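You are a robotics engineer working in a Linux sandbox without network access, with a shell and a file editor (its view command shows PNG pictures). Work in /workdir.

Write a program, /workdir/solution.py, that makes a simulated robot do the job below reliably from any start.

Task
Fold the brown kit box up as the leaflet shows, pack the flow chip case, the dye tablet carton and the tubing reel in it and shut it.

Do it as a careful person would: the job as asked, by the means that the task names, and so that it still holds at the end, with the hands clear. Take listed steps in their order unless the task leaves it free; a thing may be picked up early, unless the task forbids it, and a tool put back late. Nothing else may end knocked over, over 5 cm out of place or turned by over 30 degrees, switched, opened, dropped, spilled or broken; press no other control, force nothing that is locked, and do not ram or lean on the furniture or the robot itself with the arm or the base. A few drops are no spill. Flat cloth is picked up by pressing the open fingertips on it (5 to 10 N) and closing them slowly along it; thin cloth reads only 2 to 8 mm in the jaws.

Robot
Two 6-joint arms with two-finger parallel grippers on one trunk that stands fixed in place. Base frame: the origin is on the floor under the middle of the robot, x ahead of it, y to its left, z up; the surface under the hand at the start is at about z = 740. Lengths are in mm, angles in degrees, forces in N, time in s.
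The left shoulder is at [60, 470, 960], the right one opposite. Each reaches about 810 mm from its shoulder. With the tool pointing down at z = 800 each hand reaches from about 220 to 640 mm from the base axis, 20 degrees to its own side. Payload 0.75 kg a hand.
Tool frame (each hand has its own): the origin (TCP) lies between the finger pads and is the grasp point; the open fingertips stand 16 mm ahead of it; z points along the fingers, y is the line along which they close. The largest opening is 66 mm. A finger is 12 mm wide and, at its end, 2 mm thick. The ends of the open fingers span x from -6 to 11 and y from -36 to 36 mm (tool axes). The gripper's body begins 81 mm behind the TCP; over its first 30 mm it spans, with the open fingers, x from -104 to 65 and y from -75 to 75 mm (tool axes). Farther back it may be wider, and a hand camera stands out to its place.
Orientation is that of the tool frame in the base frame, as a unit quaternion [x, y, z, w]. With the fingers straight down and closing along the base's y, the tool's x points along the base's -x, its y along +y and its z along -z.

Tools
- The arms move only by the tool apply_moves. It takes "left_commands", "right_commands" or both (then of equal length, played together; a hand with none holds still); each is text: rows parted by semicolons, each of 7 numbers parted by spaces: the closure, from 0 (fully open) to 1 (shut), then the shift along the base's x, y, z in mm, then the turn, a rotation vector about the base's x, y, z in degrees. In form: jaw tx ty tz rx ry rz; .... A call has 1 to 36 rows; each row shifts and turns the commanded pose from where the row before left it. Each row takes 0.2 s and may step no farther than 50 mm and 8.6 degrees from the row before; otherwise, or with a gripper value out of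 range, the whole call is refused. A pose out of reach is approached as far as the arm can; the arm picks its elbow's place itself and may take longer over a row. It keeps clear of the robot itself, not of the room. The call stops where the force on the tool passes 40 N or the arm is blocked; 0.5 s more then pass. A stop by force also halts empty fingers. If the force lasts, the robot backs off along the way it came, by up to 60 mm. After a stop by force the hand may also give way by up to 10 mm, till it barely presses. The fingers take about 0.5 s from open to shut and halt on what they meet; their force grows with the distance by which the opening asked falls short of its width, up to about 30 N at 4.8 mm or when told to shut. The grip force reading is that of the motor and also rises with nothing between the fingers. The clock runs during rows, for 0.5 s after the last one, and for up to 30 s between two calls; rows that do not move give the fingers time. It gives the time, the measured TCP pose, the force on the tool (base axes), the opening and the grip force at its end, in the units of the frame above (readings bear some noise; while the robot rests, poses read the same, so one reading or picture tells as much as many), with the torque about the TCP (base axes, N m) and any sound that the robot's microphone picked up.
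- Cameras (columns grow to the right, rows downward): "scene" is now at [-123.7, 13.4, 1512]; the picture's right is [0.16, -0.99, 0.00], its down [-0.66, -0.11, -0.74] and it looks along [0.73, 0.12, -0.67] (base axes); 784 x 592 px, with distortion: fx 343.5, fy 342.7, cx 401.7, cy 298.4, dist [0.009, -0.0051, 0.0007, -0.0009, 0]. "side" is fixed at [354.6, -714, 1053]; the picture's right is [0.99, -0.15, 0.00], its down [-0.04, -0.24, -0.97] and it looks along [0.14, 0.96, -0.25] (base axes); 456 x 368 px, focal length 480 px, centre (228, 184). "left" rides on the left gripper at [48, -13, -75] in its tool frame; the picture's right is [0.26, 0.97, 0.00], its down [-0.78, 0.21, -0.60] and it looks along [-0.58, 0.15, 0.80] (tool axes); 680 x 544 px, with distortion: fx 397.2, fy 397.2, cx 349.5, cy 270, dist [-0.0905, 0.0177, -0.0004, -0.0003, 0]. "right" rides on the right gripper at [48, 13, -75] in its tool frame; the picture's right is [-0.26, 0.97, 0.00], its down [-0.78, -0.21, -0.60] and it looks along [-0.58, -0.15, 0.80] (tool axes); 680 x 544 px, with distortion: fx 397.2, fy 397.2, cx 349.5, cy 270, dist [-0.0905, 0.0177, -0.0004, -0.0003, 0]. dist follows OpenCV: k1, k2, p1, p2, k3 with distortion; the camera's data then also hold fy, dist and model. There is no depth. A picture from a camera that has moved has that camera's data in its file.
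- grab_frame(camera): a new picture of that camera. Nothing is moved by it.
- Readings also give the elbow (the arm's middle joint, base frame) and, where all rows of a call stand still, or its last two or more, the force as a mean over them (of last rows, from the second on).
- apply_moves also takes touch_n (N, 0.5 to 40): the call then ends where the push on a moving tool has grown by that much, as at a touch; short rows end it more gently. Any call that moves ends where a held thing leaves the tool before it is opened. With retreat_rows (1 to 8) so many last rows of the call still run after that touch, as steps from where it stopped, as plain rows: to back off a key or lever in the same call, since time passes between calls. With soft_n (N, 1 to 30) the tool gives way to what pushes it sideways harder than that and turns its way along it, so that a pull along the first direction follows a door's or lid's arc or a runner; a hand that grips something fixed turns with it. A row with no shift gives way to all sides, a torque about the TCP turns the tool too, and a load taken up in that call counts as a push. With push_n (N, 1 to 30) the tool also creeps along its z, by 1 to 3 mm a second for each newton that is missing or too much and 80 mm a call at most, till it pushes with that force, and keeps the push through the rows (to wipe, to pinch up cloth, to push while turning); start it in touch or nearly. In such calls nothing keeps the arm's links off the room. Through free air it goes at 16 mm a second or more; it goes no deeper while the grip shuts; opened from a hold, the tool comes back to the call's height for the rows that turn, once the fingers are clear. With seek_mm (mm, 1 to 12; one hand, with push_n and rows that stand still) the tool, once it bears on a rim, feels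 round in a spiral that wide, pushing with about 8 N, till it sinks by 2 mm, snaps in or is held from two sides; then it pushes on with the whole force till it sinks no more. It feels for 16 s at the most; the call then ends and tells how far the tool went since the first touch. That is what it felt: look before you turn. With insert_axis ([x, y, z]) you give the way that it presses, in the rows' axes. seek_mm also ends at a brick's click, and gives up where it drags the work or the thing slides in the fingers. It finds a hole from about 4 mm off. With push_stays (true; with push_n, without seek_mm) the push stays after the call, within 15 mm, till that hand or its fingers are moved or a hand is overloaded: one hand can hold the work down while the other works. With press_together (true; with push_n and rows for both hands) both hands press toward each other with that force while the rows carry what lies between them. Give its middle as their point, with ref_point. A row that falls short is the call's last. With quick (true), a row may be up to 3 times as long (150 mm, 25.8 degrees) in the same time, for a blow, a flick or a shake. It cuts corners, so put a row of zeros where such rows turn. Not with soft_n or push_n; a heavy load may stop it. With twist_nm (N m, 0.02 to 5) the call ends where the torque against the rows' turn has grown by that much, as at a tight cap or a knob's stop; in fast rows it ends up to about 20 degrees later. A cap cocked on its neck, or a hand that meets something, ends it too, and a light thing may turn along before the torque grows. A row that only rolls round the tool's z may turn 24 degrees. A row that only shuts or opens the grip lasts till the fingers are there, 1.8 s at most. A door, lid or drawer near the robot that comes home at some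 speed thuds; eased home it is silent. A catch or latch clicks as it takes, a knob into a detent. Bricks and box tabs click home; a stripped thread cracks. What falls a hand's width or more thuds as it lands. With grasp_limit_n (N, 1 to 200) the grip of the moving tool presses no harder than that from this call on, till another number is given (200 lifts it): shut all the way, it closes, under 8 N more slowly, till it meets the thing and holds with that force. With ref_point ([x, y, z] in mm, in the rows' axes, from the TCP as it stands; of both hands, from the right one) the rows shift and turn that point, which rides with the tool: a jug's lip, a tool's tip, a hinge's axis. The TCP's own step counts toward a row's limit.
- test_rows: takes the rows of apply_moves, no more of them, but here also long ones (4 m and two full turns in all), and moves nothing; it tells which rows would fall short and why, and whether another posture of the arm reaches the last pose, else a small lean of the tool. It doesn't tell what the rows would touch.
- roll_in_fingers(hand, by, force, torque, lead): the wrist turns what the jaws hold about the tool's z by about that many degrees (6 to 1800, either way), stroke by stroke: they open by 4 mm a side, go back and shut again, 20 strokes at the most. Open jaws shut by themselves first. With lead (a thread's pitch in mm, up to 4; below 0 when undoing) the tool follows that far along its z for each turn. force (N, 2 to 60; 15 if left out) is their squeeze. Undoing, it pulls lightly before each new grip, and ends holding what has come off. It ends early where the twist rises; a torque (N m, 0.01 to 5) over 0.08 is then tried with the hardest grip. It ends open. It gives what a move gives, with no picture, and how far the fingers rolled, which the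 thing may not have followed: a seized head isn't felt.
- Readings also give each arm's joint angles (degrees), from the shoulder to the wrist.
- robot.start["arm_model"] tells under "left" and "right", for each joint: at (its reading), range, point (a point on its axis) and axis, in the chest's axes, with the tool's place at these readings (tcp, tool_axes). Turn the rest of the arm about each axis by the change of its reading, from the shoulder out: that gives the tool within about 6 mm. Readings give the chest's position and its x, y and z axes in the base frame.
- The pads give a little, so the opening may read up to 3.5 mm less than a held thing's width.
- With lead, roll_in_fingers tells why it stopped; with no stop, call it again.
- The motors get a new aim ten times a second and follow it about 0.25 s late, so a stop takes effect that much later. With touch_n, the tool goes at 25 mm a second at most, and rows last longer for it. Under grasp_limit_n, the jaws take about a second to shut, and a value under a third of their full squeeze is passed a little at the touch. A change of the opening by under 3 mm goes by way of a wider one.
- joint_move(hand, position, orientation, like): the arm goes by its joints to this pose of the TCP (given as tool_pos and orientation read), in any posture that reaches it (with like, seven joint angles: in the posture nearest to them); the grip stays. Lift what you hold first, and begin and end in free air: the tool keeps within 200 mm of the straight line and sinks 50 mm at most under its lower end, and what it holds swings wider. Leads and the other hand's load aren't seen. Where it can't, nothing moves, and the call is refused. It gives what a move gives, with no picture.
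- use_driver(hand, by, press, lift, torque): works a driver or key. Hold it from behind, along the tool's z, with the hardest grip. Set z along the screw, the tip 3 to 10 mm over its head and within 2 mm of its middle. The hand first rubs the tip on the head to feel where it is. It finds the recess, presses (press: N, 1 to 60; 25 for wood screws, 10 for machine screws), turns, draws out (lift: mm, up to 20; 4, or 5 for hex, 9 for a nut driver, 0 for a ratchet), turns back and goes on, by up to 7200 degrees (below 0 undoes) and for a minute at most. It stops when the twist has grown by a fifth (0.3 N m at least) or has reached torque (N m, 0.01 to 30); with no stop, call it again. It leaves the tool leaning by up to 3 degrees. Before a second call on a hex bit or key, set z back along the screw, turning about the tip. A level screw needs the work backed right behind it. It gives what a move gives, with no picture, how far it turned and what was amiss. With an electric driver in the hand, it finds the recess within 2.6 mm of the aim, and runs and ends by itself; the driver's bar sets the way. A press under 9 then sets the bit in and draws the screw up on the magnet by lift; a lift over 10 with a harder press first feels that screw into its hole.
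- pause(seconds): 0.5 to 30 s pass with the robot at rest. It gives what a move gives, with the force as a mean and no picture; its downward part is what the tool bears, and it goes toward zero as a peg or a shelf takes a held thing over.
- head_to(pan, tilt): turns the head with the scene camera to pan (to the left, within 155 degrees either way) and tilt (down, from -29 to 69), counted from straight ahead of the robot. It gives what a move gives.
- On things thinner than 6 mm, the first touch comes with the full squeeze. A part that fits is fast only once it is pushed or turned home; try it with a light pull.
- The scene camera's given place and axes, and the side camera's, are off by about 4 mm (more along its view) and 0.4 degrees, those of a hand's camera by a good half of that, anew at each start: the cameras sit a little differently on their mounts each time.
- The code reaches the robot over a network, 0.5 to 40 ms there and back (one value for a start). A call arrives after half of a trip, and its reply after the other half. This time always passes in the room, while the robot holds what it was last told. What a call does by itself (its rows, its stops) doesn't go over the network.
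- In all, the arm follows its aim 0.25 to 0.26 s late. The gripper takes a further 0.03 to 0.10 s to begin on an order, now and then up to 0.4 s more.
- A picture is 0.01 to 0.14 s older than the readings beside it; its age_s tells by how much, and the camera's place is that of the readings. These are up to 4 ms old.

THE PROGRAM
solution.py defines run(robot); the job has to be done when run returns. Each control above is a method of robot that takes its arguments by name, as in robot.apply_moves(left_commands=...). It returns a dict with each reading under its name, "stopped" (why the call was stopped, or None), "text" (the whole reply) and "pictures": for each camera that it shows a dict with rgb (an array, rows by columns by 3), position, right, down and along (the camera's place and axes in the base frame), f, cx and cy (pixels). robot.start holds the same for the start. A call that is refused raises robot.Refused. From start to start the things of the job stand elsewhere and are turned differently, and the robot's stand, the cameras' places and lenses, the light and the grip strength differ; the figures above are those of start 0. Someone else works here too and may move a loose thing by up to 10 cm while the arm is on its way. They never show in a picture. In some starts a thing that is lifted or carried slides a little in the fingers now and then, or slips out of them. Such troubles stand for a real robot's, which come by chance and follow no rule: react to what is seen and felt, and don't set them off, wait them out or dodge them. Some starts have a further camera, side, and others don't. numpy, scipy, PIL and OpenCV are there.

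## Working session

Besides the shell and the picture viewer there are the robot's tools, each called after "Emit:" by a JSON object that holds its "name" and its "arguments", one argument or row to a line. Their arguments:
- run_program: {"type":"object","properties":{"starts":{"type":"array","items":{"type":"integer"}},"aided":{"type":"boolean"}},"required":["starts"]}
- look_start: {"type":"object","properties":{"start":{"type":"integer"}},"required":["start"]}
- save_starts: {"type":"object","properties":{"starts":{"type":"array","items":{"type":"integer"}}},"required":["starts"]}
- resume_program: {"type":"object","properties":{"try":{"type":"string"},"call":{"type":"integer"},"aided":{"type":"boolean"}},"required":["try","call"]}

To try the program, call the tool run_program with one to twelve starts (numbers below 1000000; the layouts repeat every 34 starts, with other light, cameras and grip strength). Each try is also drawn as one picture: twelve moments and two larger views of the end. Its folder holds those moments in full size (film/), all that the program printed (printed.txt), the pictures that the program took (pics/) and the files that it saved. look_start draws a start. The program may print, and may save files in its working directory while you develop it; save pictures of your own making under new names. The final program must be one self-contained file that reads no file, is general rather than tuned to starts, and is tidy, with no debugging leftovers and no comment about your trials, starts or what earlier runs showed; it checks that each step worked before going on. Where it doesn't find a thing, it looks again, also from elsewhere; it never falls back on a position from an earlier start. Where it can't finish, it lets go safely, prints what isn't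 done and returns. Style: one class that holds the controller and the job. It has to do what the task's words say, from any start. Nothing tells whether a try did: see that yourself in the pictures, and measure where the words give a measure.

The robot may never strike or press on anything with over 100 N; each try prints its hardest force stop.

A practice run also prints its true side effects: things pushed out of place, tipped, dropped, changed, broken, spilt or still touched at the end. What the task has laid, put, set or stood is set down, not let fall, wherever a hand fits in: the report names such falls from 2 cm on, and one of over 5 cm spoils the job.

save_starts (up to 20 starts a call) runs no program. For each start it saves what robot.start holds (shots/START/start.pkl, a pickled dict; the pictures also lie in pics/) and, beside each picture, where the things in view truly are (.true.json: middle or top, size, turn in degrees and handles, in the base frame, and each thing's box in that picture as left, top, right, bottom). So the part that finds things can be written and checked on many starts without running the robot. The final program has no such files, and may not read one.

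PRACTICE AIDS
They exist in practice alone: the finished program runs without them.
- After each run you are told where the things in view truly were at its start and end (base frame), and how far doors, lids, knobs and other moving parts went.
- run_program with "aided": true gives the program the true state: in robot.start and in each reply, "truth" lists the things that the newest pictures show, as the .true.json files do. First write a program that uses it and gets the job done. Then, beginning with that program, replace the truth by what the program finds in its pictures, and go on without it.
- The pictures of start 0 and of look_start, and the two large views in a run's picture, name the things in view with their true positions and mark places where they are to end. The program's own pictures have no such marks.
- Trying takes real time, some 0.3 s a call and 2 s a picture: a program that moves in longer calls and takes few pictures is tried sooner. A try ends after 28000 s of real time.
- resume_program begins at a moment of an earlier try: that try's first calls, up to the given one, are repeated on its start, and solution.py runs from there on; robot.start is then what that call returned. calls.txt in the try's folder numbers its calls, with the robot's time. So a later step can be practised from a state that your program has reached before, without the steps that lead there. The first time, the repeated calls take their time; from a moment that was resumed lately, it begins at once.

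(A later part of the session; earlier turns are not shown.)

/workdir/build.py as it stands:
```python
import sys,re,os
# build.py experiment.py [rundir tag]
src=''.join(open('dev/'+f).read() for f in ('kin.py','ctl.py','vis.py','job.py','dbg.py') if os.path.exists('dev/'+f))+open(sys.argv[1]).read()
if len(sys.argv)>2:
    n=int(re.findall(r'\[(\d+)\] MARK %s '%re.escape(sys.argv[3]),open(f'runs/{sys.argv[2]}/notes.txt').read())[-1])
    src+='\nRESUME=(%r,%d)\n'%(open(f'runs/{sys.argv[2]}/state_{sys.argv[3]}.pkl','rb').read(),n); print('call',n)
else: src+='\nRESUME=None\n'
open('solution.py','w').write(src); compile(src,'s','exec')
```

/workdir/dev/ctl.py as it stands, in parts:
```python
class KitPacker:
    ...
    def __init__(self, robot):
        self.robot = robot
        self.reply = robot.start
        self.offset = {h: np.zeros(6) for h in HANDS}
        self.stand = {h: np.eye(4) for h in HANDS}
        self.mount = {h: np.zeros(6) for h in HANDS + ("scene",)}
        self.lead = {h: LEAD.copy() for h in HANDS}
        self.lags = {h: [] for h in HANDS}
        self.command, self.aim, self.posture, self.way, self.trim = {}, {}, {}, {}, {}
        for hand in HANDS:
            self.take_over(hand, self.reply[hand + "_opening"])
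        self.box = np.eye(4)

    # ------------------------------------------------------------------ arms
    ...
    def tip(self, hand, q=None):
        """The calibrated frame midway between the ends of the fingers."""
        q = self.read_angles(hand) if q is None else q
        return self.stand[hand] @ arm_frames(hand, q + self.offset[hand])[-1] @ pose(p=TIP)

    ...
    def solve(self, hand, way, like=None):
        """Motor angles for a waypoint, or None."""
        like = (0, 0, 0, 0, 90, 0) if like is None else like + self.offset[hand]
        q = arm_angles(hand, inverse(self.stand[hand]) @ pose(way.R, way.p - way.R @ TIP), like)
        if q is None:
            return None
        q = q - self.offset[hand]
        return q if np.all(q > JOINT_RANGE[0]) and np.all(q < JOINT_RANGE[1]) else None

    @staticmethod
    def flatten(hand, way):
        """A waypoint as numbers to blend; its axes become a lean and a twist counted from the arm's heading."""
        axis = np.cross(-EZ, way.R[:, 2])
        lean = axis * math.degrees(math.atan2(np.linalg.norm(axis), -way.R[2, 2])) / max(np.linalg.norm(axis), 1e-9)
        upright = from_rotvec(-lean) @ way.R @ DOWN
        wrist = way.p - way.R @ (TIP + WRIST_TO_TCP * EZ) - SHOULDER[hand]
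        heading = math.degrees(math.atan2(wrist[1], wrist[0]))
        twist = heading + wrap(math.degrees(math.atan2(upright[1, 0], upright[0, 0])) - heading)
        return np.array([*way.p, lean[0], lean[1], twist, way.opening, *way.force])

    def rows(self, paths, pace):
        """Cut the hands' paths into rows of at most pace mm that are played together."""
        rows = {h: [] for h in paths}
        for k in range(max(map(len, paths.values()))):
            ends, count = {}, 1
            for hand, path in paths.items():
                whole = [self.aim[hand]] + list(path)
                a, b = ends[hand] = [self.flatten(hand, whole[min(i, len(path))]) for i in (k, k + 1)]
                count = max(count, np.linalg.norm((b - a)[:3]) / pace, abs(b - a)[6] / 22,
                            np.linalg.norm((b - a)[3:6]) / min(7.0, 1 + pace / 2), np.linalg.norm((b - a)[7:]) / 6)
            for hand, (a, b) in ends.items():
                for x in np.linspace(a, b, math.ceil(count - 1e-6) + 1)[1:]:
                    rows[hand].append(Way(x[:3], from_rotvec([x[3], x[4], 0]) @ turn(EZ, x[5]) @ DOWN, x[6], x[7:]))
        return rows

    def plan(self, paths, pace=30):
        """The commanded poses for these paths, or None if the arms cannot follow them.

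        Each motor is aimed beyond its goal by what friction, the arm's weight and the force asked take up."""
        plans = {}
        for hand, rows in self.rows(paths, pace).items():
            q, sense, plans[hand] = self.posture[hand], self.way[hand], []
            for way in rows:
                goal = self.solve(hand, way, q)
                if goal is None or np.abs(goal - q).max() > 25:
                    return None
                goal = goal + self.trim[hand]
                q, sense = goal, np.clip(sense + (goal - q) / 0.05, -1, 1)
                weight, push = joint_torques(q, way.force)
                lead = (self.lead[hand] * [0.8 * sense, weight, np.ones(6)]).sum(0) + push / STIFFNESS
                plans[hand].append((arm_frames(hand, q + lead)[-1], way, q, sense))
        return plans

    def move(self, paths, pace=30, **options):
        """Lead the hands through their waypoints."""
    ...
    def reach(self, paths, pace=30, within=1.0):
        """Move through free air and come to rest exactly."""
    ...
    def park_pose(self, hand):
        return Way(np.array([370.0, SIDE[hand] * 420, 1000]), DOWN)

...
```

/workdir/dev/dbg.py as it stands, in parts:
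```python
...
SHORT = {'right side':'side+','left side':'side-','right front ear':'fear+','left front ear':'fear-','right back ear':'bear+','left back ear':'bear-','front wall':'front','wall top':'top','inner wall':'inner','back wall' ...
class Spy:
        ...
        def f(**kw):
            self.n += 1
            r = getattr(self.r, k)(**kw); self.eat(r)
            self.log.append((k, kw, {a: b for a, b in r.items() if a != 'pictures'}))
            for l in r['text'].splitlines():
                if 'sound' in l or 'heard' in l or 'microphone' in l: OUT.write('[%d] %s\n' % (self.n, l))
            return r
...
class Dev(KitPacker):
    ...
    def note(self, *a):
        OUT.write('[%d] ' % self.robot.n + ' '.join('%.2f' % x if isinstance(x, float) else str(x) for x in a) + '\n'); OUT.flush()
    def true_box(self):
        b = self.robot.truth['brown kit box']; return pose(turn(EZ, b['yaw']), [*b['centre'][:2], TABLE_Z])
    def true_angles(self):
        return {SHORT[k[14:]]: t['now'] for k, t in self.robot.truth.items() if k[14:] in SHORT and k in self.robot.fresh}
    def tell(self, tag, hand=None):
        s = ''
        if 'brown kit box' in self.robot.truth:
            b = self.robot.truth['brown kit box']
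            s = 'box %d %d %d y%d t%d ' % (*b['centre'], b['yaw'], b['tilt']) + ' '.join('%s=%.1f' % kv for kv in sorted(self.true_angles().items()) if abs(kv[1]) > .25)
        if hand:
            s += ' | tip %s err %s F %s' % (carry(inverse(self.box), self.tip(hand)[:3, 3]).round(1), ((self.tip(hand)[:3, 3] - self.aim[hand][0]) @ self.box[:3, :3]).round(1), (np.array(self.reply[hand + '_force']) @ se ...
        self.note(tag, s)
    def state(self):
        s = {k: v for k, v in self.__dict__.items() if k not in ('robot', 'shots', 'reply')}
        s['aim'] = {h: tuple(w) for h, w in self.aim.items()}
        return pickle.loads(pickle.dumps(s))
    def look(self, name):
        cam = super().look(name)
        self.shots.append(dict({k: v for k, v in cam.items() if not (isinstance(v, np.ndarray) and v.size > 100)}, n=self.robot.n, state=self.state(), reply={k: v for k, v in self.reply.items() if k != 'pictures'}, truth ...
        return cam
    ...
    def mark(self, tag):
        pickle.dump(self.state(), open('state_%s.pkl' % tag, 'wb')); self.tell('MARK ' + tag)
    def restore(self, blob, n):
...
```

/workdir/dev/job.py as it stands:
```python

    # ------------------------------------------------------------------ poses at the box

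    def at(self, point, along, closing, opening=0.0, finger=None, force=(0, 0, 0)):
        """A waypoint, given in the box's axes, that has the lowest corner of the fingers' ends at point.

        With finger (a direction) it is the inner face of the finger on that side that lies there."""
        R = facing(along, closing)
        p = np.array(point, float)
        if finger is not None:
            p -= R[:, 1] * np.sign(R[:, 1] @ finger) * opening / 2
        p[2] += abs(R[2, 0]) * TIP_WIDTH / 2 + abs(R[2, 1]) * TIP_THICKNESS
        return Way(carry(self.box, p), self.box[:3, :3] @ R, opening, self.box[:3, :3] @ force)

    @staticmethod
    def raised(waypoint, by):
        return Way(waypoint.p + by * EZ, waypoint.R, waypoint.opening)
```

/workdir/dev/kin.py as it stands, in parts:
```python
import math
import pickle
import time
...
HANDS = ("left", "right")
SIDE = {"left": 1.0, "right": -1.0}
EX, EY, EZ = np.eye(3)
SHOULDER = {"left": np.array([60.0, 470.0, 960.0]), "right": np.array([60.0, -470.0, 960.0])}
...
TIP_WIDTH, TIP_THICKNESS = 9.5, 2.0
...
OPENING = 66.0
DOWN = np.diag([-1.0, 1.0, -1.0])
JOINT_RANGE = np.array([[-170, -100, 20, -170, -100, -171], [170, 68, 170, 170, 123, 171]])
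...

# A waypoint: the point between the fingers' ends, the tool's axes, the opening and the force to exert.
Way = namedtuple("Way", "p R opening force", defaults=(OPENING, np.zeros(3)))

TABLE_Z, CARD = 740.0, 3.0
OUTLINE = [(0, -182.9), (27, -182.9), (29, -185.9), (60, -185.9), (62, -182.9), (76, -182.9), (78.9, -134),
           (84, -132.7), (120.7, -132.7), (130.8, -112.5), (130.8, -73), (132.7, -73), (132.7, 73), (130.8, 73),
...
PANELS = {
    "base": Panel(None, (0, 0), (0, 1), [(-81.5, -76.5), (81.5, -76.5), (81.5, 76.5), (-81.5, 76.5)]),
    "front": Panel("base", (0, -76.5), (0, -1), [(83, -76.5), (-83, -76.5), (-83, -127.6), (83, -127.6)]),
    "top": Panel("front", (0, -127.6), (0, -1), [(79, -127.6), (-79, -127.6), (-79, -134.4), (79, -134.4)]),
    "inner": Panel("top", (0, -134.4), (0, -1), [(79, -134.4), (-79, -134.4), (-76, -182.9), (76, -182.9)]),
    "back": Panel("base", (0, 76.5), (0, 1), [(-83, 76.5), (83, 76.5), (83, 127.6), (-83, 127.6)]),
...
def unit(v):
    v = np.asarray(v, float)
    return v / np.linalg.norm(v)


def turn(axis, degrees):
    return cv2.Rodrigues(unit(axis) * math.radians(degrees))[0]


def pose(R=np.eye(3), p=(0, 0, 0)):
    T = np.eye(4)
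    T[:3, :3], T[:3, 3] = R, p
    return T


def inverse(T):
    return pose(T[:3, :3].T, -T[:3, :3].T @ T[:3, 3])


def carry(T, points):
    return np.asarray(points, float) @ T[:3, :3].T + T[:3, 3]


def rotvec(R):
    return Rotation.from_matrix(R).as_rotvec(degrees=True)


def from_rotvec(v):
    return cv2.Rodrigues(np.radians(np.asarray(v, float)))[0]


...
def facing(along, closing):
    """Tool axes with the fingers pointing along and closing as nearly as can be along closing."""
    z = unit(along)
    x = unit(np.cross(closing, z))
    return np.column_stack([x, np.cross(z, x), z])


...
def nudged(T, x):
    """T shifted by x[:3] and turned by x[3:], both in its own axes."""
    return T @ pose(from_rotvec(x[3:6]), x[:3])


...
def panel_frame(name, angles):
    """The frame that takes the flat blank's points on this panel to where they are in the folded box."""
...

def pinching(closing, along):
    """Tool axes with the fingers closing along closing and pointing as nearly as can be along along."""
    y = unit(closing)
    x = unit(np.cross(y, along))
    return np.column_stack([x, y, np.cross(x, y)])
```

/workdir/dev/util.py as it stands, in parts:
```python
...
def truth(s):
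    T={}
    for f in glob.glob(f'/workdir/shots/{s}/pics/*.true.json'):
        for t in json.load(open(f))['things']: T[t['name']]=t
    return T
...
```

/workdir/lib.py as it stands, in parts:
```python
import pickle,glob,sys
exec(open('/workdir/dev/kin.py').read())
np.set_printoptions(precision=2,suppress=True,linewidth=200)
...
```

View /workdir/pics/a.png

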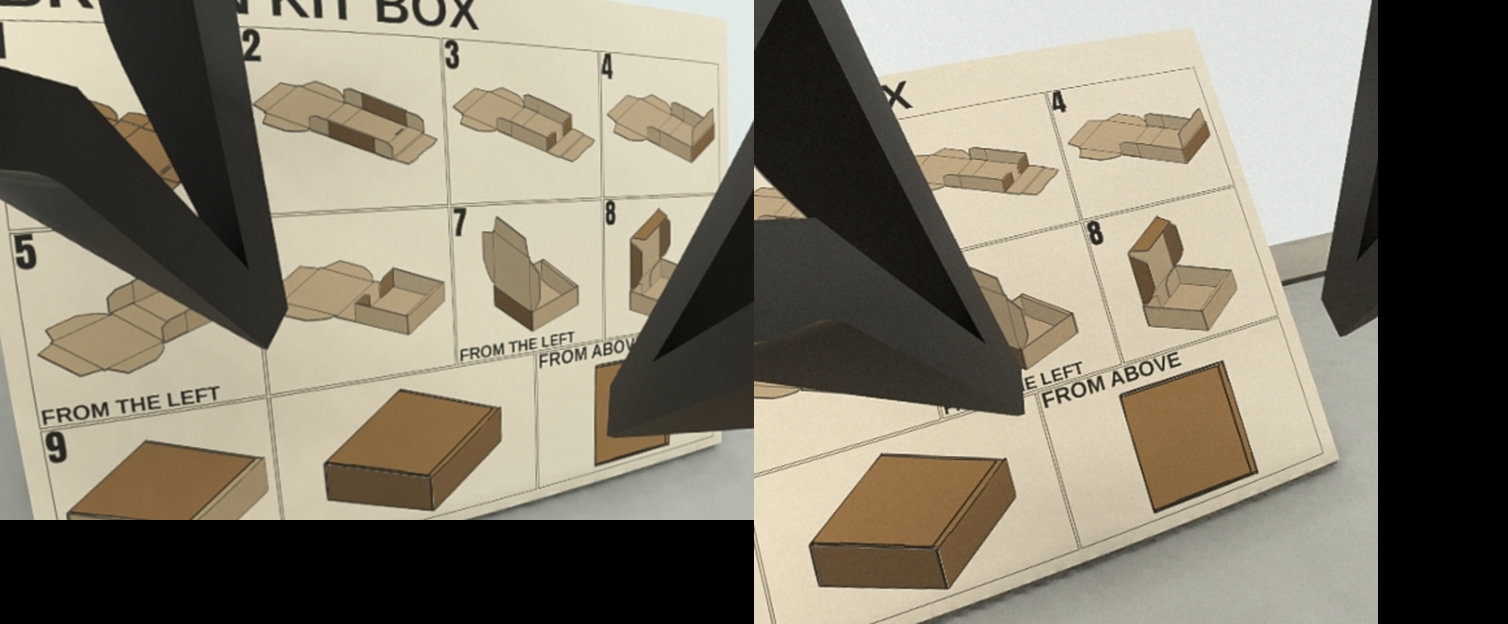

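```bash
cd /workdir
python3 - <<'E'
import re
k=open('dev/kin.py').read()
k=k.replace('''# A waypoint: the point between the fingers' ends, the tool's axes, the opening and the force to exert.
Way = namedtuple("Way", "p R opening force", defaults=(OPENING, np.zeros(3)))
''','''# A waypoint: the point between the fingers' ends, the tool's axes, the opening, the force to exert and the
# angles that the creases under the hand then have.
Way = namedtuple("Way", "p R opening force folds", defaults=(OPENING, np.zeros(3), {}))
# The hand from that point: how the fingers widen, their length, and the boxes of rail, bracket, camera and wrist.
FLARE, FINGER = 0.4, 97.0
HAND = np.array([[(-33, -75, -130), (27, 75, -97)], [(-107, -25, -151), (-33, 25, -100)],
                 [(27, -36, -125), (74, 36, -78)], [(-38, -35, -250), (32, 35, -130)]], float)
''')
k=k[:k.index('def pinching')]
k+='''def hinge_frame(name, angles):
    """A frame on a panel's crease: x is where the unfolded panel points, y lies along the crease, z is the way it folds."""
    panel = PANELS[name]
    x = np.array([*panel.outward, 0.0])
    return panel_frame(panel.parent, angles) @ pose(np.column_stack([x, np.cross(EZ, x), EZ]), [*panel.crease, CARD / 2])


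def spoke(angle):
    """The direction, in a hinge's frame, of a panel folded by this angle."""
    return np.array([math.cos(math.radians(angle)), 0.0, math.sin(math.radians(angle))])


def steps(first, last, most):
    """From first to last in equal steps of at most this size."""
    return np.linspace(first, last, max(math.ceil(np.abs(np.subtract(last, first)).max() / most), 1) + 1)


def rim(corners, spacing):
    """Points round a polygon."""
    corners = np.asarray(corners, float)
    return np.vstack([steps(a, b, spacing)[1:] for a, b in zip(corners, np.roll(corners, -1, 0))])


def shell(low, high, spacing):
    """Points on the faces of a box."""
    grid = np.stack(np.meshgrid(*[steps(a, b, spacing) for a, b in zip(low, high)]), -1).reshape(-1, 3)
    return grid[(np.isclose(grid, low) | np.isclose(grid, high)).any(1)]


RIMS = {name: rim([(*corner, CARD / 2) for corner in panel.corners], 7) for name, panel in PANELS.items()}
HAND_SHELL = np.vstack([shell(low, high, 40) for low, high in HAND])


def finger_corners(way, depths):
    """The corners of both fingers at these distances from their ends."""
    return np.array([(sx * min(TIP_WIDTH / 2 + FLARE * d, 30), sy * (way.opening / 2 + TIP_THICKNESS + FLARE * d), -d)
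                     for d in depths for sx in (-1, 1) for sy in (-1, 1)]) @ way.R.T + way.p


def hand_points(way):
    return np.vstack([HAND_SHELL @ way.R.T + way.p, finger_corners(way, (0, 25, 50, 75))])


def clearance(way, points):
    """About how far the fingers and the rest of the hand are from the nearest of these points."""
    P = (points - way.p) @ way.R
    P = P[np.abs(P + [15, 0, 115]).max(1) < 170]
    x, y, d = np.abs(P[:, 0]), np.abs(P[:, 1]) - way.opening / 2, -P[:, 2]
    wide = (np.maximum(y - TIP_THICKNESS, x - TIP_WIDTH / 2) - FLARE * d) / math.hypot(1, FLARE)
    fingers = np.maximum.reduce([wide, -y, x - 30, -d, d - FINGER])
    beyond = np.maximum(HAND[:, :1] - P, P - HAND[:, 1:])
    body = np.linalg.norm(np.maximum(beyond, 0), axis=2) + np.minimum(beyond.max(2), 0)
    return fingers.min(initial=99), body.min(initial=99)


def short(value, wanted):
    """A penalty that is 0 from the wanted margin on, and 1 where none is left."""
    return np.sum(np.maximum(1 - np.divide(value, wanted), 0) ** 2)
'''
open('dev/kin.py','w').write(k)

c=open('dev/ctl.py').read()
a=c.index('    @staticmethod\n    def flatten'); b=c.index('    def plan(')
c=c[:a]+'''    def rows(self, paths, pace):
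        """Cut the hands' paths into rows of at most pace mm that are played together."""
        rows = {h: [] for h in paths}
        for k in range(max(map(len, paths.values()))):
            ends, count = {}, 1
            for hand, path in paths.items():
                whole = [self.aim[hand]] + list(path)
                a, b = (whole[min(i, len(path))] for i in (k, k + 1))
                ends[hand] = a, b, rotvec(b.R @ a.R.T)
                count = max(count, np.linalg.norm(b.p - a.p) / pace, abs(b.opening - a.opening) / min(22, 1.5 * pace),
                            np.linalg.norm(ends[hand][2]) / min(7.0, 1 + pace / 2), np.linalg.norm(b.force - a.force) / 6)
            for hand, (a, b, spin) in ends.items():
                for t in steps(0, 1, 1.001 / count)[1:]:
                    rows[hand].append(Way(a.p + t * (b.p - a.p), from_rotvec(t * spin) @ a.R,
                                          a.opening + t * (b.opening - a.opening), a.force + t * (b.force - a.force)))
        return rows

'''+c[b:]
c=c[:c.index('\n    # ------------------------------------------------------------------ poses at the box')]
c=c.replace('''        self.box = np.eye(4)
''','''        self.box, self.angles = np.eye(4), dict.fromkeys(PANELS, 0.0)
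        self.things, self.furniture = {}, shell((110, -560, 778), (173, 560, 833), 25)
        self.rng = np.random.default_rng(0)
''')
open('dev/ctl.py','w').write(c)
E
cat > dev/plan.py <<'E'

    # ------------------------------------------------------------------ choosing poses

    def card_points(self, folds):
        """Points on the edges of the panels that have these new angles, and on those of all others."""
        touched, others = folded_rims(tuple(self.angles.items()), tuple((n, round(a)) for n, a in folds.items()))
        return carry(self.box, touched), carry(self.box, others)

    def room_points(self):
        return np.vstack([self.furniture] + [carry(T, shell(-SIZES[name] / 2, SIZES[name] / 2, 10))
                                             for name, T in self.things.items()])

    def cost(self, hand, path, limit=np.inf):
        """How near a path comes to the arm's limits and to things: 0 is easy, and from 1 on it is not to be done."""
        worst, q = 0.0, None
        strains = []
        for way in path:
            last, q = q, self.solve(hand, way)
            if q is None or q[4] < 0 or (last is not None and np.abs(q - last).max() > 120):
                return np.inf
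            strains.append(short([*(JOINT_RANGE[1] - q), *(q - JOINT_RANGE[0]), q[4] - 12], 18))
        room = self.room_points()
        for way, strain in zip(path, strains):
            touched, others = self.card_points(way.folds)
            lowest = (HAND_SHELL @ way.R[2]).min() + way.p[2] - TABLE_Z
            worst = max(worst, strain + short(lowest - 5, 25) + short(clearance(way, room), (12, 30))
                        + short(np.add(clearance(way, others), (2, 0)), (6, 20))
                        + short(np.add(clearance(way, touched), (7, 0)), (5, 15)))
            if worst > limit:
                break
        return worst

    def options(self, hands, make, ranges, keep=1, tries=240):
        """The best paths that make gives for values in these ranges (low, liked, high), as (cost, hand, path)."""
        low, liked, high = np.array(ranges, float).T
        found = []
        for k in range(tries):
            hand, flip = hands[k // 2 % len(hands)], (-1) ** k
            x = liked if k < 2 * len(hands) else self.rng.uniform(low, high)
            if k > tries * 0.6 and found:
                _, hand, _, flip, x = found[k % min(len(found), keep + 2)]
                x = np.clip(self.rng.normal(x, (high - low) / 10), low, high)
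            path = make(flip, *x)
            cost = 0.3 * np.sum(((x - liked) / (high - low)) ** 2)
            cost += self.cost(hand, path, found[keep + 1][0] - cost if len(found) > keep + 1 else np.inf)
            if cost < np.inf:
                found = sorted(found + [(cost, hand, path, flip, x)], key=lambda f: f[0])[:keep + 2]
        return [f[:3] for f in found[:keep]]

    def pressing(self, panel):
        """Makes the poses with which shut fingers press on a panel that lies on the table."""
        def make(flip, u, v, lean_x, lean_y, twist):
            R = from_rotvec([lean_x, lean_y, 0]) @ turn(EZ, twist + 90 * flip) @ DOWN
            way = Way(carry(self.box, [u, v, CARD]), R, 0.0, folds={panel: 0.0})
            return [way._replace(p=way.p + (way.p[2] - finger_corners(way, [0])[:, 2].min()) * EZ)]
        return make

    def team(self, hands, make, ranges, panel, us, vs):
        """The best path for one of these hands while the other presses on a panel: (cost, hand, path, press)."""
        best = np.inf, None, None, None
        for hand in hands:
            works = [w for _ in range(3) for w in self.options([hand], make, ranges, 2, 80)]
            if not works or min(w[0] for w in works) > best[0]:
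                continue
            holds = [h for _ in range(6) for h in self.options(
                [OTHER[hand]], self.pressing(panel), [us, vs, (-50, 0, 50), (-50, 0, 50), (-90, 0, 90)], 8, 60)]
            for cost, _, path in works:
                swept = np.vstack([hand_points(w) for w in path + [raised(path[0], 60), raised(path[-1], 60)]])
                moved = np.vstack([self.card_points(w.folds)[0] for w in path[::2]])
                moved = moved[moved[:, 2] > TABLE_Z + 10]
                for strain, _, (press,) in holds:
                    if cost + strain < best[0]:
                        total = (cost + strain + short(np.subtract(clearance(press, swept), 10), 35)
                                 + short(clearance(press, moved), (12, 20)))
                        best = min(best, (total, hand, path, press), key=lambda b: b[0])
        return best

    def glide(self, hand, a, b):
        """Waypoints from a to b with all joints turning evenly."""
        ends = [self.solve(hand, way) for way in (a, b)]
        if ends[0] is None or ends[1] is None:
            return None
        count = max(np.abs(ends[1] - ends[0]) @ [1, 1, 1, 0.7, 0.7, 0.7] / 9, 1)
        frames = [(t, self.tip(hand, ends[0] + t * (ends[1] - ends[0]))) for t in steps(0, 1, 1 / count)[1:]]
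        return [Way(T[:3, 3], T[:3, :3], a.opening + t * (b.opening - a.opening)) for t, T in frames]

    def backed(self, hand, way, up, back):
        """The waypoint raised and drawn back along the fingers, or less of it if the arm does not reach that."""
        toward = unit((SHOULDER[hand] - way.p) * [1, 1, 0])
        for inward in (0, 0.2, 0.5, 1):
            moved = Way(way.p + up * (EZ + inward * toward) - back * way.R[:, 2], way.R, way.opening)
            if self.solve(hand, moved) is not None:
                return moved
        return Way(*way[:3])

    def travel(self, hand, goal, within=1.0):
        """Go through free air to a waypoint, over whatever is in the way."""
        goal, start = Way(*goal[:3]), Way(*self.aim[hand][:3])
        other, best = hand_points(self.aim[OTHER[hand]]), (np.inf, None)
        around = np.vstack([self.room_points(), self.card_points({})[1]])
        for height, back, aside in itertools.product((0, 90, 140, 210, 280), (0, 50), (False, True)):
            stops = [self.backed(hand, w, max(TABLE_Z + height - w.p[2] + back * w.R[2, 2], 0), back) for w in (start, goal)]
            stops[1:1] = [self.park_pose(hand)._replace(opening=goal.opening)] * aside
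            legs = [self.glide(hand, a, b) for a, b in zip(stops, stops[1:])]
            if None in legs or best[0] < height / 3000 + aside / 5:
                continue
            out, home = (self.backed(hand, w, 0, back) for w in (start, goal))
            path = [out, stops[0], *sum(legs, []), home, goal]
            cost = 0.0
            for way in self.rows({hand: path}, 25)[hand]:
                free = np.clip(min(np.linalg.norm(way.p - w.p) for w in (start, goal)) / 80, 0.05, 1)
                cost = max(cost, short(np.add(clearance(way, around), 25 * (1 - free)), 25)
                           + short(np.subtract(clearance(way, other), 10), 25)
                           + short(hand_points(way)[:, 2].min() - TABLE_Z + 30 * (1 - free), 30))
            best = min(best, (cost + height / 3000 + back / 2000 + aside / 5, path), key=lambda b: b[0])
        if best[0] > 2.5:
            raise RuntimeError(f"no free way for the {hand} hand")
        self.reach({hand: best[1]}, 40, within)

    def park(self, *hands):
        for hand in hands:
            if np.linalg.norm(self.aim[hand].p - self.park_pose(hand).p) > 5:
                self.travel(hand, self.park_pose(hand), 50)

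    def hold(self, hand, press, force=20, height=8):
        self.travel(hand, raised(press, height), 50)
        self.move({hand: [press, press._replace(force=-force * EZ)]}, 5)

    def unhold(self, hand, height=25):
        self.move({hand: [raised(self.aim[hand], 0), raised(self.aim[hand], height)]}, 6)
E
cat >> dev/kin.py <<'E'


def raised(way, by):
    return Way(way.p + by * EZ, way.R, way.opening)


@functools.lru_cache(600)
def folded_rims(angles, folds):
    """Points on the edges of the panels named in folds and on those of the others, in the box's axes."""
    folds = dict(folds)
    rims = {name: carry(panel_frame(name, {**dict(angles), **folds}), RIMS[name]) for name in PANELS}
    return tuple(np.vstack([np.zeros((0, 3))] + [rims[name] for name in PANELS if (name in folds) == touched])
                 for touched in (True, False))
E
python3 - <<'E'
k=open('/workdir/dev/kin.py').read()
k=k.replace('import math\n','import functools\nimport itertools\nimport math\n').replace('EX, EY, EZ = ','OTHER = {"left": "right", "right": "left"}\nEX, EY, EZ = ')
k=k.replace('OUTLINE = [(0','''SIZES = {"flow chip case": np.array([84.0, 36, 18]), "dye tablet carton": np.array([66.0, 38, 19]),
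         "tubing reel": np.array([50.0, 50, 19])}
OUTLINE = [(0''',1)
open('/workdir/dev/kin.py','w').write(k)
b=open('/workdir/build.py').read().replace("'vis.py','job.py'","'vis.py','plan.py','job.py'"); open('/workdir/build.py','w').write(b)
E
cat a5.py; cat dev/util.py; cat lib.py
```

```text
from lib import *
import json
names=set(); tiles=[]
for s in range(34):
    st=pickle.load(open(f'shots/{s}/start.pkl','rb')); cam=dict(st['pictures']['scene'])
    cam['T']=pose(np.column_stack([cam['right'],cam['down'],cam['along']]),cam['position']); cam['dist']=np.array(cam['dist'])
    X,Y=np.meshgrid(np.arange(850,150,-4.5),np.arange(620,-620,-4.5),indexing='ij')
    px=project(cam,np.stack([X,Y,0*X+742],-1)).astype(np.float32)
    im=cv2.remap(cam['rgb'],px[...,0],px[...,1],cv2.INTER_LINEAR)[...,::-1].copy()
    for x in (300,500): cv2.line(im,(0,int((850-x)/4.5)),(12,int((850-x)/4.5)),(0,0,255))
    cv2.putText(im,str(s),(2,14),0,.5,(255,0,0),2); tiles.append(im)
tiles+=[tiles[0]*0]
cv2.imwrite('/tmp/m.png',np.vstack([np.hstack(tiles[i:i+5]) for i in range(0,35,5)]))
import numpy as np, cv2, json, glob, pickle
from scipy.spatial.transform import Rotation as Rot
def truth(s):
    T={}
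    for f in glob.glob(f'/workdir/shots/{s}/pics/*.true.json'):
        for t in json.load(open(f))['things']: T[t['name']]=t
    return T
def start(s): return pickle.load(open(f'/workdir/shots/{s}/start.pkl','rb'))
def proj(p,X):
    R=np.array([p['right'],p['down'],p['along']]); Y=(np.asarray(X)-p['position'])@R.T
    x,y=Y[...,0]/Y[...,2],Y[...,1]/Y[...,2]; k1,k2,p1,p2,k3=p.get('dist',np.zeros(5)); r=x*x+y*y; g=1+k1*r+k2*r*r
    return np.stack([p['f']*(x*g+2*p1*x*y+p2*(r+2*x*x))+p['cx'],p.get('fy',p['f'])*(y*g+p1*(r+2*y*y)+2*p2*x*y)+p['cy']],-1)
def fk(m,q):
    T=np.eye(4)
    for i in range(7):
        a=np.array(m['axis'][i]); 
        if not a.any(): continue
        R=Rot.from_rotvec(a/np.linalg.norm(a)*np.radians(q[i]-m['at'][i])).as_matrix(); p=np.array(m['point'][i])
        A=np.eye(4); A[:3,:3]=R; A[:3,3]=p-R@p; T=T@A
    B=np.eye(4); B[:3,:3]=np.array(m['tool_axes']).T; B[:3,3]=m['tcp']
    return T@B
import pickle,glob,sys
exec(open('/workdir/dev/kin.py').read())
np.set_printoptions(precision=2,suppress=True,linewidth=200)
def scatter(panels,out,cols=3,size=(420,320)):
    W,H=size; im=np.full((H*((len(panels)+cols-1)//cols),W*cols,3),255,np.uint8)
    for i,(title,series) in enumerate(panels):
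        v=im[H*(i//cols):H*(i//cols+1),W*(i%cols):W*(i%cols+1)]
        P=np.vstack(series); lo,hi=P.min(0),P.max(0); hi=np.maximum(hi,lo+1e-6)
        f=lambda p:tuple(((np.array(p)-lo)/(hi-lo)*[W-30,-(H-40)]+[15,H-15]).astype(int).tolist())
        cv2.line(v,f((lo[0],0)),f((hi[0],0)),(200,200,200)); cv2.line(v,f((0,lo[1])),f((0,hi[1])),(200,200,200))
        for s,c in zip(series,[(255,0,0),(0,0,255),(0,150,0),(0,0,0),(200,0,200),(0,170,220)]*5):
            for p in s: cv2.circle(v,f(p),2,c,-1)
        cv2.putText(v,'%s x %.2f..%.2f y %.2f..%.2f'%(title,lo[0],hi[0],lo[1],hi[1]),(5,14),0,.42,(0,0,0))
    cv2.imwrite(out,im)
def jac(hand,q):
    F=np.array(arm_frames(hand,q)); ax=np.einsum("nij,nj->ni",F[:6,:3,:3],JOINT_AXES)
    return np.hstack([np.cross(ax,F[6,:3,3]-F[:6,:3,3])/1000,ax])Traceback (most recent call last):
  File "<stdin>", line 95, in <module>
ValueError: substring not found
```

```bash
cd /workdir && python3 - <<'E'
c=open('dev/ctl.py').read()
a=c.index('    @staticmethod\n    def flatten'); b=c.index('    def plan(')
c=c[:a]+'''    def rows(self, paths, pace):
        """Cut the hands' paths into rows of at most pace mm that are played together."""
        rows = {h: [] for h in paths}
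        for k in range(max(map(len, paths.values()))):
            ends, count = {}, 1
            for hand, path in paths.items():
                whole = [self.aim[hand]] + list(path)
                a, b = (whole[min(i, len(path))] for i in (k, k + 1))
                ends[hand] = a, b, rotvec(b.R @ a.R.T)
                count = max(count, np.linalg.norm(b.p - a.p) / pace, abs(b.opening - a.opening) / min(22, 1.5 * pace),
                            np.linalg.norm(ends[hand][2]) / min(7.0, 1 + pace / 2), np.linalg.norm(b.force - a.force) / 6)
            for hand, (a, b, spin) in ends.items():
                for t in steps(0, 1, 1.001 / count)[1:]:
                    rows[hand].append(Way(a.p + t * (b.p - a.p), from_rotvec(t * spin) @ a.R,
                                          a.opening + t * (b.opening - a.opening), a.force + t * (b.force - a.force)))
        return rows

'''+c[b:]
c=c.replace('''        self.box = np.eye(4)
''','''        self.box, self.angles = np.eye(4), dict.fromkeys(PANELS, 0.0)
        self.things, self.furniture = {}, shell((110, -560, 778), (173, 560, 833), 25)
        self.rng = np.random.default_rng(0)
''')
open('dev/ctl.py','w').write(c)
E
python3 a5.py
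```

```text
(no output)
```

View /tmp/m.png

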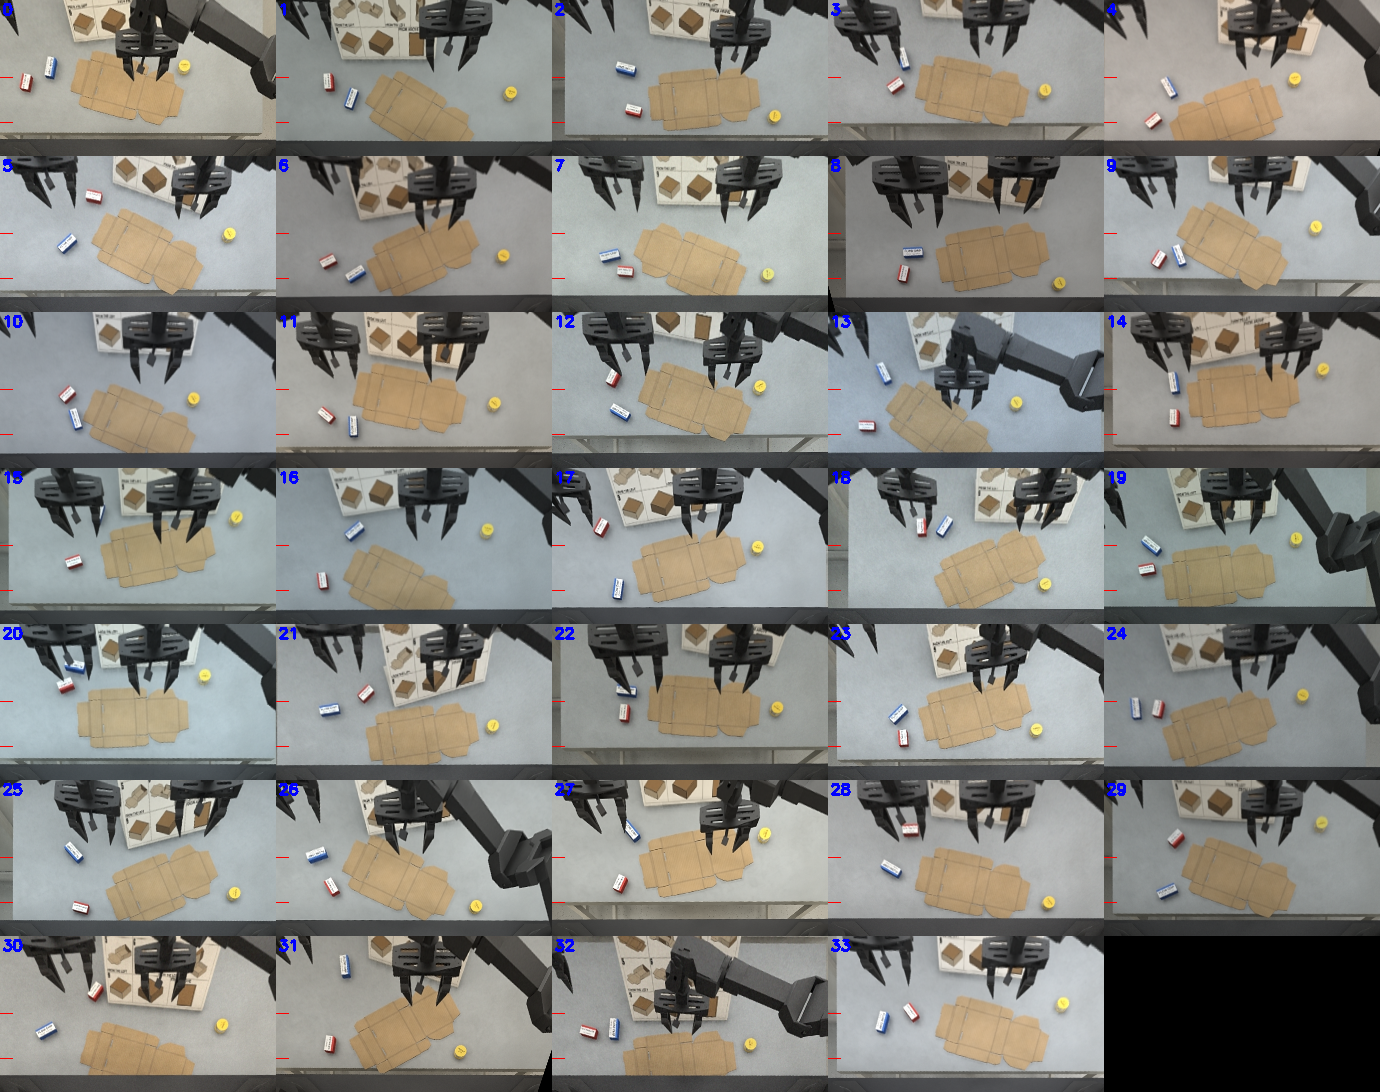

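```bash
cd /workdir && cat >> dev/kin.py <<'E'


def jaws(H, point, face, lean, flip, opening, finger=0, force=(0, 0, 0), folds=None):
    """A waypoint in a hinge's frame, with the fingers' faces parallel to a panel that is folded by the angle face.

    The hand leans along the crease. At point ends the finger behind the fold (-1), the one ahead (1) or their middle."""
    up, ahead, tipped = spoke(face), spoke(face + 90), spoke(lean)
    R = facing(-tipped[0] * up - tipped[2] * EY, flip * ahead)
    p = point - finger * ahead * opening / 2 + up * abs(tipped[2]) * TIP_WIDTH / 2
    return Way(carry(H, p), H[:3, :3] @ R, opening, H[:3, :3] @ force, folds or {})


def lowest(way):
    """How high over the table the fingers end."""
    return finger_corners(way, [0])[:, 2].min() - TABLE_Z


def slack(path):
    return [way._replace(force=np.zeros(3)) for way in path]
E
cat > dev/job.py <<'E'

    # ------------------------------------------------------------------ ways to fold

    def hinge(self, name, folds=()):
        return self.box @ hinge_frame(name, {**self.angles, **dict(folds)})

    def sweeping(self, name, length, angles, depths, preload=0.0, fork=False):
        """Makes the paths on which the face of one finger takes a panel by its edge and leads it round its crease."""
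        H = self.hinge(name)

        def make(flip, along, tilt, lean, opening=OPENING):
            path, face = [], 90 - tilt
            for a, depth in zip(angles, depths):
                out, on = spoke(a), spoke(a + 90)
                point = length * out - CARD / 2 * on + along * EY - depth * spoke(max(a, face))
                if fork:
                    point[2], gap = max(point[2], 0.5), spoke(max(face - a, 0))
                    opening, force = min((depth * gap[2] + CARD) / gap[0], OPENING), -preload * out
                else:
                    force = min(a / 12, 1) * CREASE / (length - depth * (a > face)) * on - preload * out * np.clip(
                        (65 - a - tilt) / 20 + (depth < 4), 0, 1)
                path.append(jaws(H, point, face, lean, flip, opening, -1, force, {name: a}))
            return path
        return make

    def slip_under(self, hand, way, outward, distance=9):
        """Bring the fingers down beside an edge and along the table to the waypoint."""
        beside = Way(way.p + distance * outward, way.R, way.opening)
        self.travel(hand, raised(beside, 8))
        if lowest(way) < 1:
            self.move({hand: [raised(beside, -2 - lowest(way))] * 2}, 3)
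            rise = self.tip(hand)[2, 3] - 0.3 - way.p[2]
        else:
            rise = 0.0
        self.move({hand: [raised(beside, rise), raised(way, rise), way._replace(p=way.p + rise * EZ)]}, 3)
        return rise

    def roles(self):
        """The hands on the side of the front wall and on that of the lid."""
        return HANDS if self.box[1, 1] < 0 else HANDS[::-1]

    def cock_lid(self, peak):
        """Bend the lid up a little, so that a press on it tips the rest of the blank off the table."""
        angles = steps(self.angles["lid"], peak, 4)
        depth = np.clip(187.1 * spoke(angles[0])[2] - 3, -0.7, 14)
        make = self.sweeping("lid", 187.1, angles, 0 * angles + depth, 7 if depth < 4 else 2)
        make = self.touching(make, flap=0)
        cost, hand, path, press = self.team(self.roles()[1:], make, [(-48, 0, 48), (10, 18, 30), (-35, 0, 35), (30, 40, 66)],
                                            "back", (-65, 0, 65), (95, 108, 116))
        self.note('cock', cost, hand)
        self.hold(OTHER[hand], press, 24)
        rise = self.slip_under(hand, path[0], self.box[:3, 1])
        self.say('poke', hand)
        path = [way._replace(p=way.p + rise * EZ) for way in path]
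        self.move({hand: path[1:]}, 5)
        self.wait(4)
        self.say('peak', hand)
        back = path[::-1][:len(path) * 3 // 4]
        self.move({hand: back + [Way(back[-1].p + 15 * self.box[:3, 1], *back[-1][1:3])]}, 8)
        self.unhold(OTHER[hand])

    @staticmethod
    def touching(make, **folds):
        return lambda *x: [way._replace(folds={**folds, **way.folds}) for way in make(*x)]

    def wait(self, seconds):
        self.reply = self.robot.pause(seconds=seconds)

    def start_side(self, name):
        """Tip the blank by its lid, take the side between the fingers and close them: that bends it up."""
        slope, sign = spoke(self.angles["lid"] - 1.5)[2], PANELS[name].outward[0]

        def make(flip, along, tilt, lean):
            depth = np.clip((127.6 - sign * along) * slope - 2, 8, 24) / spoke(tilt)[0]
            angles = steps(0, 90 - tilt, 8)
            return self.sweeping(name, 51.2, angles, 0 * angles + depth, 2, True)(flip, along, tilt, lean)

        cost, hand, path, press = self.team(self.roles()[:1], make, [(-52, -45 * sign, 52), (14, 32, 40), (-35, 0, 35)],
                                            "lid", (-50, 0, 50), (165, 185, 240))
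        self.note('fork', name, cost, hand)
        self.hold(OTHER[hand], press, 18, 35)
        self.say('tipped', OTHER[hand])
        self.slip_under(hand, path[0]._replace(opening=OPENING), sign * self.box[:3, 0], 22)
        self.say('under', hand, hand)
        self.move({hand: path[:4]}, 3)
        self.say('half', hand, hand)
        self.move({hand: path[4:]}, 3)
        self.say('forked', hand, hand)
        self.let_go(hand, 40)
        self.unhold(OTHER[hand], 35)

    def let_go(self, hand, opening, back=35):
        way = Way(self.aim[hand].p, self.aim[hand].R, opening)
        self.move({hand: [way, way._replace(p=way.p - back * way.R[:, 2])]}, 8)

    def fold_side(self, name, peak=135):
        angles = steps(self.angles[name] - 4, peak, 8)
        make = self.sweeping(name, 51.2, angles, 0 * angles + 14, 4)
        make = self.touching(make, **{ear + name[-1]: 0 for ear in ("fear", "bear")})
        cost, hand, path, press = self.team(HANDS, make, [(-55, 0, 55), (0, 15, 30), (-35, 0, 35), (34, 40, 50)],
                                            "base", (-55, 0, 55), (-60, 0, 60))
        self.note('fold', name, cost, hand)
        self.hold(OTHER[hand], press, 22)
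        self.slip_under(hand, path[0], self.hinge(name)[:3, 0])
        self.move({hand: path[1:]}, 6)
        self.wait(9)
        self.say('peak', hand)
        self.move({hand: slack([way for way in path[::-1] if way.folds[name] > 0.5 * peak])}, 8)
        self.let_go(hand, path[0].opening + 8)
        self.unhold(OTHER[hand])

    def fold_ear(self, name, peak):
        """Push an ear round with the shut fingers."""
        H = self.hinge(name)
        up, first = np.sign(H[2, 1]), self.angles[name] - 12

        def make(flip, radius, lean_x, lean_y, twist):
            R = from_rotvec([lean_x, lean_y, 0]) @ turn(EZ, twist + 90 * flip) @ DOWN
            corners = finger_corners(Way(np.zeros(3), H[:3, :3].T @ R, 0), (0, 16))
            path = []
            for a in steps(first, peak, 14):
                on = spoke(a + 90)
                point = radius * spoke(a) + up * 9 * EY - (CARD / 2 + (corners @ on).max()) * on
                path.append(Way(carry(H, point), R, 0.0, H[:3, :3] @ on * 1.2 * (a > first + 15), {name: max(a, first + 12)}))
            return path

        cost, hand, path, press = self.team(HANDS, make, [(36, 42, 46), (-35, 0, 35), (-35, 0, 35), (-90, 0, 90)],
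                                            "base", (-55, 0, 55), (-50, 0, 60))
        self.note('ear', name, cost, hand)
        self.hold(OTHER[hand], press, 12)
        self.travel(hand, raised(path[0], 25))
        self.move({hand: path}, 8)
        self.wait(3)
        self.say('peak', hand)
        back = slack([way for way in path[::-1] if way.folds[name] > 0.45 * peak])
        self.move({hand: back + [raised(back[-1], 30)]}, 10)
        self.unhold(OTHER[hand])

    def on_inner_wall(self, G, front, rolled, along):
        """The creases' angles, a point on the outside of the inner wall and the way to push it, in the frame G."""
        top = min(0.6 * rolled, 90)
        folds = {"front": front, "top": top, "inner": rolled - top}
        T = inverse(G) @ self.box @ panel_frame("inner", folds)
        return folds, carry(T, [along, -170, 0]), T[:3, 2]

    def raise_front(self):
        """Lift the front wall by the inner wall's edge and lead it up against the ears."""
        angles, H = steps(self.angles["front"], 88, 6), self.hinge("front")
        depths = np.clip(np.maximum(106.4 * spoke(angles[0])[2] - 3, (angles - 45) / 2), -0.7, 13)
        lift = self.touching(self.sweeping("front", 106.4, angles, depths, 7), inner=0)

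        def make(flip, along, tilt, lean, opening):
            path = lift(flip, along, tilt, lean, opening)
            for rolled in steps(10, 85, 15):
                folds, point, on = self.on_inner_wall(H, 90, rolled, along)
                path.append(jaws(H, point, 90 - tilt, lean, flip, opening, -1, 3 * on, folds))
            return path

        cost, hand, path, press = self.team(self.roles()[:1], make, [(-18, 0, 18), (10, 18, 30), (-35, 0, 35), (30, 40, 50)],
                                            "base", (-45, 0, 45), (0, 30, 62))
        self.note('front', cost, hand)
        self.hold(OTHER[hand], press, 24)
        rise = self.slip_under(hand, path[0], H[:3, 0])
        self.say('poke', hand)
        path = [way._replace(p=way.p + rise * EZ) for way in path]
        for k in range(1, len(path), 4):
            self.move({hand: path[k:k + 4]}, 5)
            self.say(str({n: round(a) for n, a in path[k:k + 4][-1].folds.items()}), hand)
        back = slack([way for way in path[::-1] if way.folds["front"] > 58])
        self.move({hand: back}, 10)
        self.let_go(hand, path[0].opening + 8)
        self.unhold(OTHER[hand])

    def roll_over(self):
        """Push the inner wall over the ears with one finger and squeeze it home against the other."""
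        G = self.hinge("top", {"front": 90})
        front, rolled = self.angles["front"] - 10, self.angles["top"] + self.angles["inner"]
        stages = [(a, rolled) for a in steps(front, 90, 10)] + [(90, a) for a in steps(rolled, 180, 10)[1:]]

        def make(flip, along, tilt, lean):
            path = []
            for a, b in stages:
                folds, point, on = self.on_inner_wall(G, a, b, along)
                face = -tilt * np.clip((165 - b) / 60, 0, 1)
                opening = 48 if b < 90 else min((point - [1.5, 0, -3]) @ spoke(face + 90), 48)
                force = on * 3 if b < 90 else on * EX * 3
                path.append(jaws(G, point - TIP_THICKNESS * EZ * (b < 90), face, lean, flip, opening, 1, force,
                                 {**folds, "fear+": 90, "fear-": 90}))
            return path

        cost, hand, path, press = self.team(self.roles()[:1], make, [(-30, 0, 30), (8, 18, 30), (-30, 0, 30)],
                                            "base", (-45, 0, 45), (10, 40, 62))
        self.note('roll', cost, hand)
        self.hold(OTHER[hand], press, 20)
        self.travel(hand, raised(path[0], 30))
        for k in range(0, len(path), 3):
            self.move({hand: path[k:k + 3]}, 4)
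            self.say(str({n: round(a) for n, a in path[k:k + 3][-1].folds.items() if len(n) != 5 or n[0] != 'f' or n == 'front'}), hand, hand)
        self.move({hand: [raised(path[-1], 0)._replace(opening=0)] * 3}, 4)
        self.say('squeezed', hand, hand)
        self.let_go(hand, 30, 50)
        self.unhold(OTHER[hand])
E
sed -i 's/^TABLE_Z, CARD = 740.0, 3.0/TABLE_Z, CARD = 740.0, 3.0\nCREASE = 160.0  # N mm that it takes to fold a long crease/' dev/kin.py
python3 - <<'E'
s=open('/workdir/dev/dbg.py').read()
s=s.replace("    def state(self):","""    def say(self, tag, hand=None, cam='scene'):
        self.look(cam)
        now = self.true_angles(); last = self.__dict__.setdefault('said', {})
        b = self.robot.truth['brown kit box']; now['box'] = np.array([*b['centre'], b['yaw'], b['tilt']])
        s = ' '.join('%s=%s' % (k, np.round(v).astype(int)) for k, v in sorted(now.items()) if np.abs(v - last.get(k, 0)).max() > .9)
        last.update({k: v for k, v in now.items() if np.abs(v - last.get(k, 0)).max() > .9})
        if hand: s += ' | err %s F %s o %.0f' % (((self.tip(hand)[:3, 3] - self.aim[hand][0]) @ self.box[:3, :3]).round(1), (np.array(self.reply[hand + '_force']) @ self.box[:3, :3]).round().astype(int), self.reply[hand + '_opening'])
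        self.note(tag, s)
    def cheat(self):
        self.angles.update(self.true_angles())
        A, B = [], []
        for k in self.robot.fresh:
            t = self.robot.truth[k]
            if k in SIZES: self.things[k] = pose(turn(EZ, t['yaw']), t['centre'])
            if k[14:] in SHORT and 'wing' not in k:
                A.append(hinge_frame(SHORT[k[14:]], self.angles)[:3, 3]); B.append(t['pivot'])
        T = self.true_box()
        x = least_squares(lambda x: (carry(nudged(T, [x[0], x[1], 0, 0, 0, x[2]]), A) - B)[:, :2].ravel(), np.zeros(3)).x
        T = nudged(T, [x[0], x[1], 0, 0, 0, x[2]])
        if 'bias' not in self.__dict__: self.bias = self.box @ inverse(T)
        self.box = self.bias @ T
    def step(self, tag):
        self.park(*HANDS); self.say('=> ' + tag); self.cheat(); self.mark(tag)
    def state(self):""")
s=s.replace("self.tell('MARK ' + tag)","self.note('MARK ' + tag, 't', self.reply.get('time_s'))")
s+='''def leaf(d,x=650,y0=-330,y1=90):
    d.furniture=np.vstack([shell((110,-560,778),(173,560,833),25),[(x+h*.26,y,740+h) for h in range(0,266,20) for y in range(y0,y1+1,20)]])
'''
open('/workdir/dev/dbg.py','w').write(s)
E
cat > e12.py <<'E'
def experiment(d):
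    leaf(d); d.say('start'); d.cheat()
    d.cock_lid(28); d.step('cock')
    d.start_side('side+'); d.step('s+')
    d.start_side('side-'); d.step('s-')
E
cat > dry.py <<'E'
# dry run of solution.py against an ideal kinematic robot; angles after each step: DRY dict in the experiment
import sys,pickle,os,time,numpy as np
os.makedirs('/tmp/dry',exist_ok=True)
run=sys.argv[1]; shots,log=pickle.load(open(f'runs/{run}/log.pkl','rb'))
src=open('solution.py').read(); os.chdir('/tmp/dry')
G={}; exec(compile(src,'solution.py','exec'),G)
class R:
    Refused=Exception
    start=dict([l[2] for l in log if 'left_tool_pos' in l[2]][-1],truth=list(shots[-1]['truth'].values()))
    def __getattr__(s,k): return lambda **kw: dict(s.start,stopped=None,text='')
D=G['Dev']; D.read_angles=lambda s,h: s.posture[h]-s.trim[h] if h in s.trim else np.zeros(6)+30
D.look=lambda s,n: None; D.learn_lag=lambda s,h:None; D.say=lambda *a:None
peak={}
mv=D.move
def move(s,paths,*a,**k):
    mv(s,paths,*a,**k)
    for p in paths.values():
        for w in p:
            for n,v in w.folds.items(): peak[n]=max(peak.get(n,0),v)
D.move=move
def step(s,tag):
    s.park(*G['HANDS'])
    for n,v in peak.items(): s.angles[n]=max(s.angles[n],.595*v-3*(v<100))
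    if peak.get('inner',0)>85: s.angles.update({n:90 for n in ('front','top','inner','fear+','fear-','side+','side-')})
    s.note('step',tag,time.process_time())
D.step=step
G['run'](R()); print(open('notes.txt').read()[-1500:])
E
python3 build.py e12.py 010_start2 cal && python3 dry.py 010_start2
```

```text
call 42
[42] cock 0.25 right
[54] step cock 2.13
[54] fork side+ 0.16 left
[64] step s+ 3.94
[64] fork side- 0.79 left
[74] step s- 5.31
```

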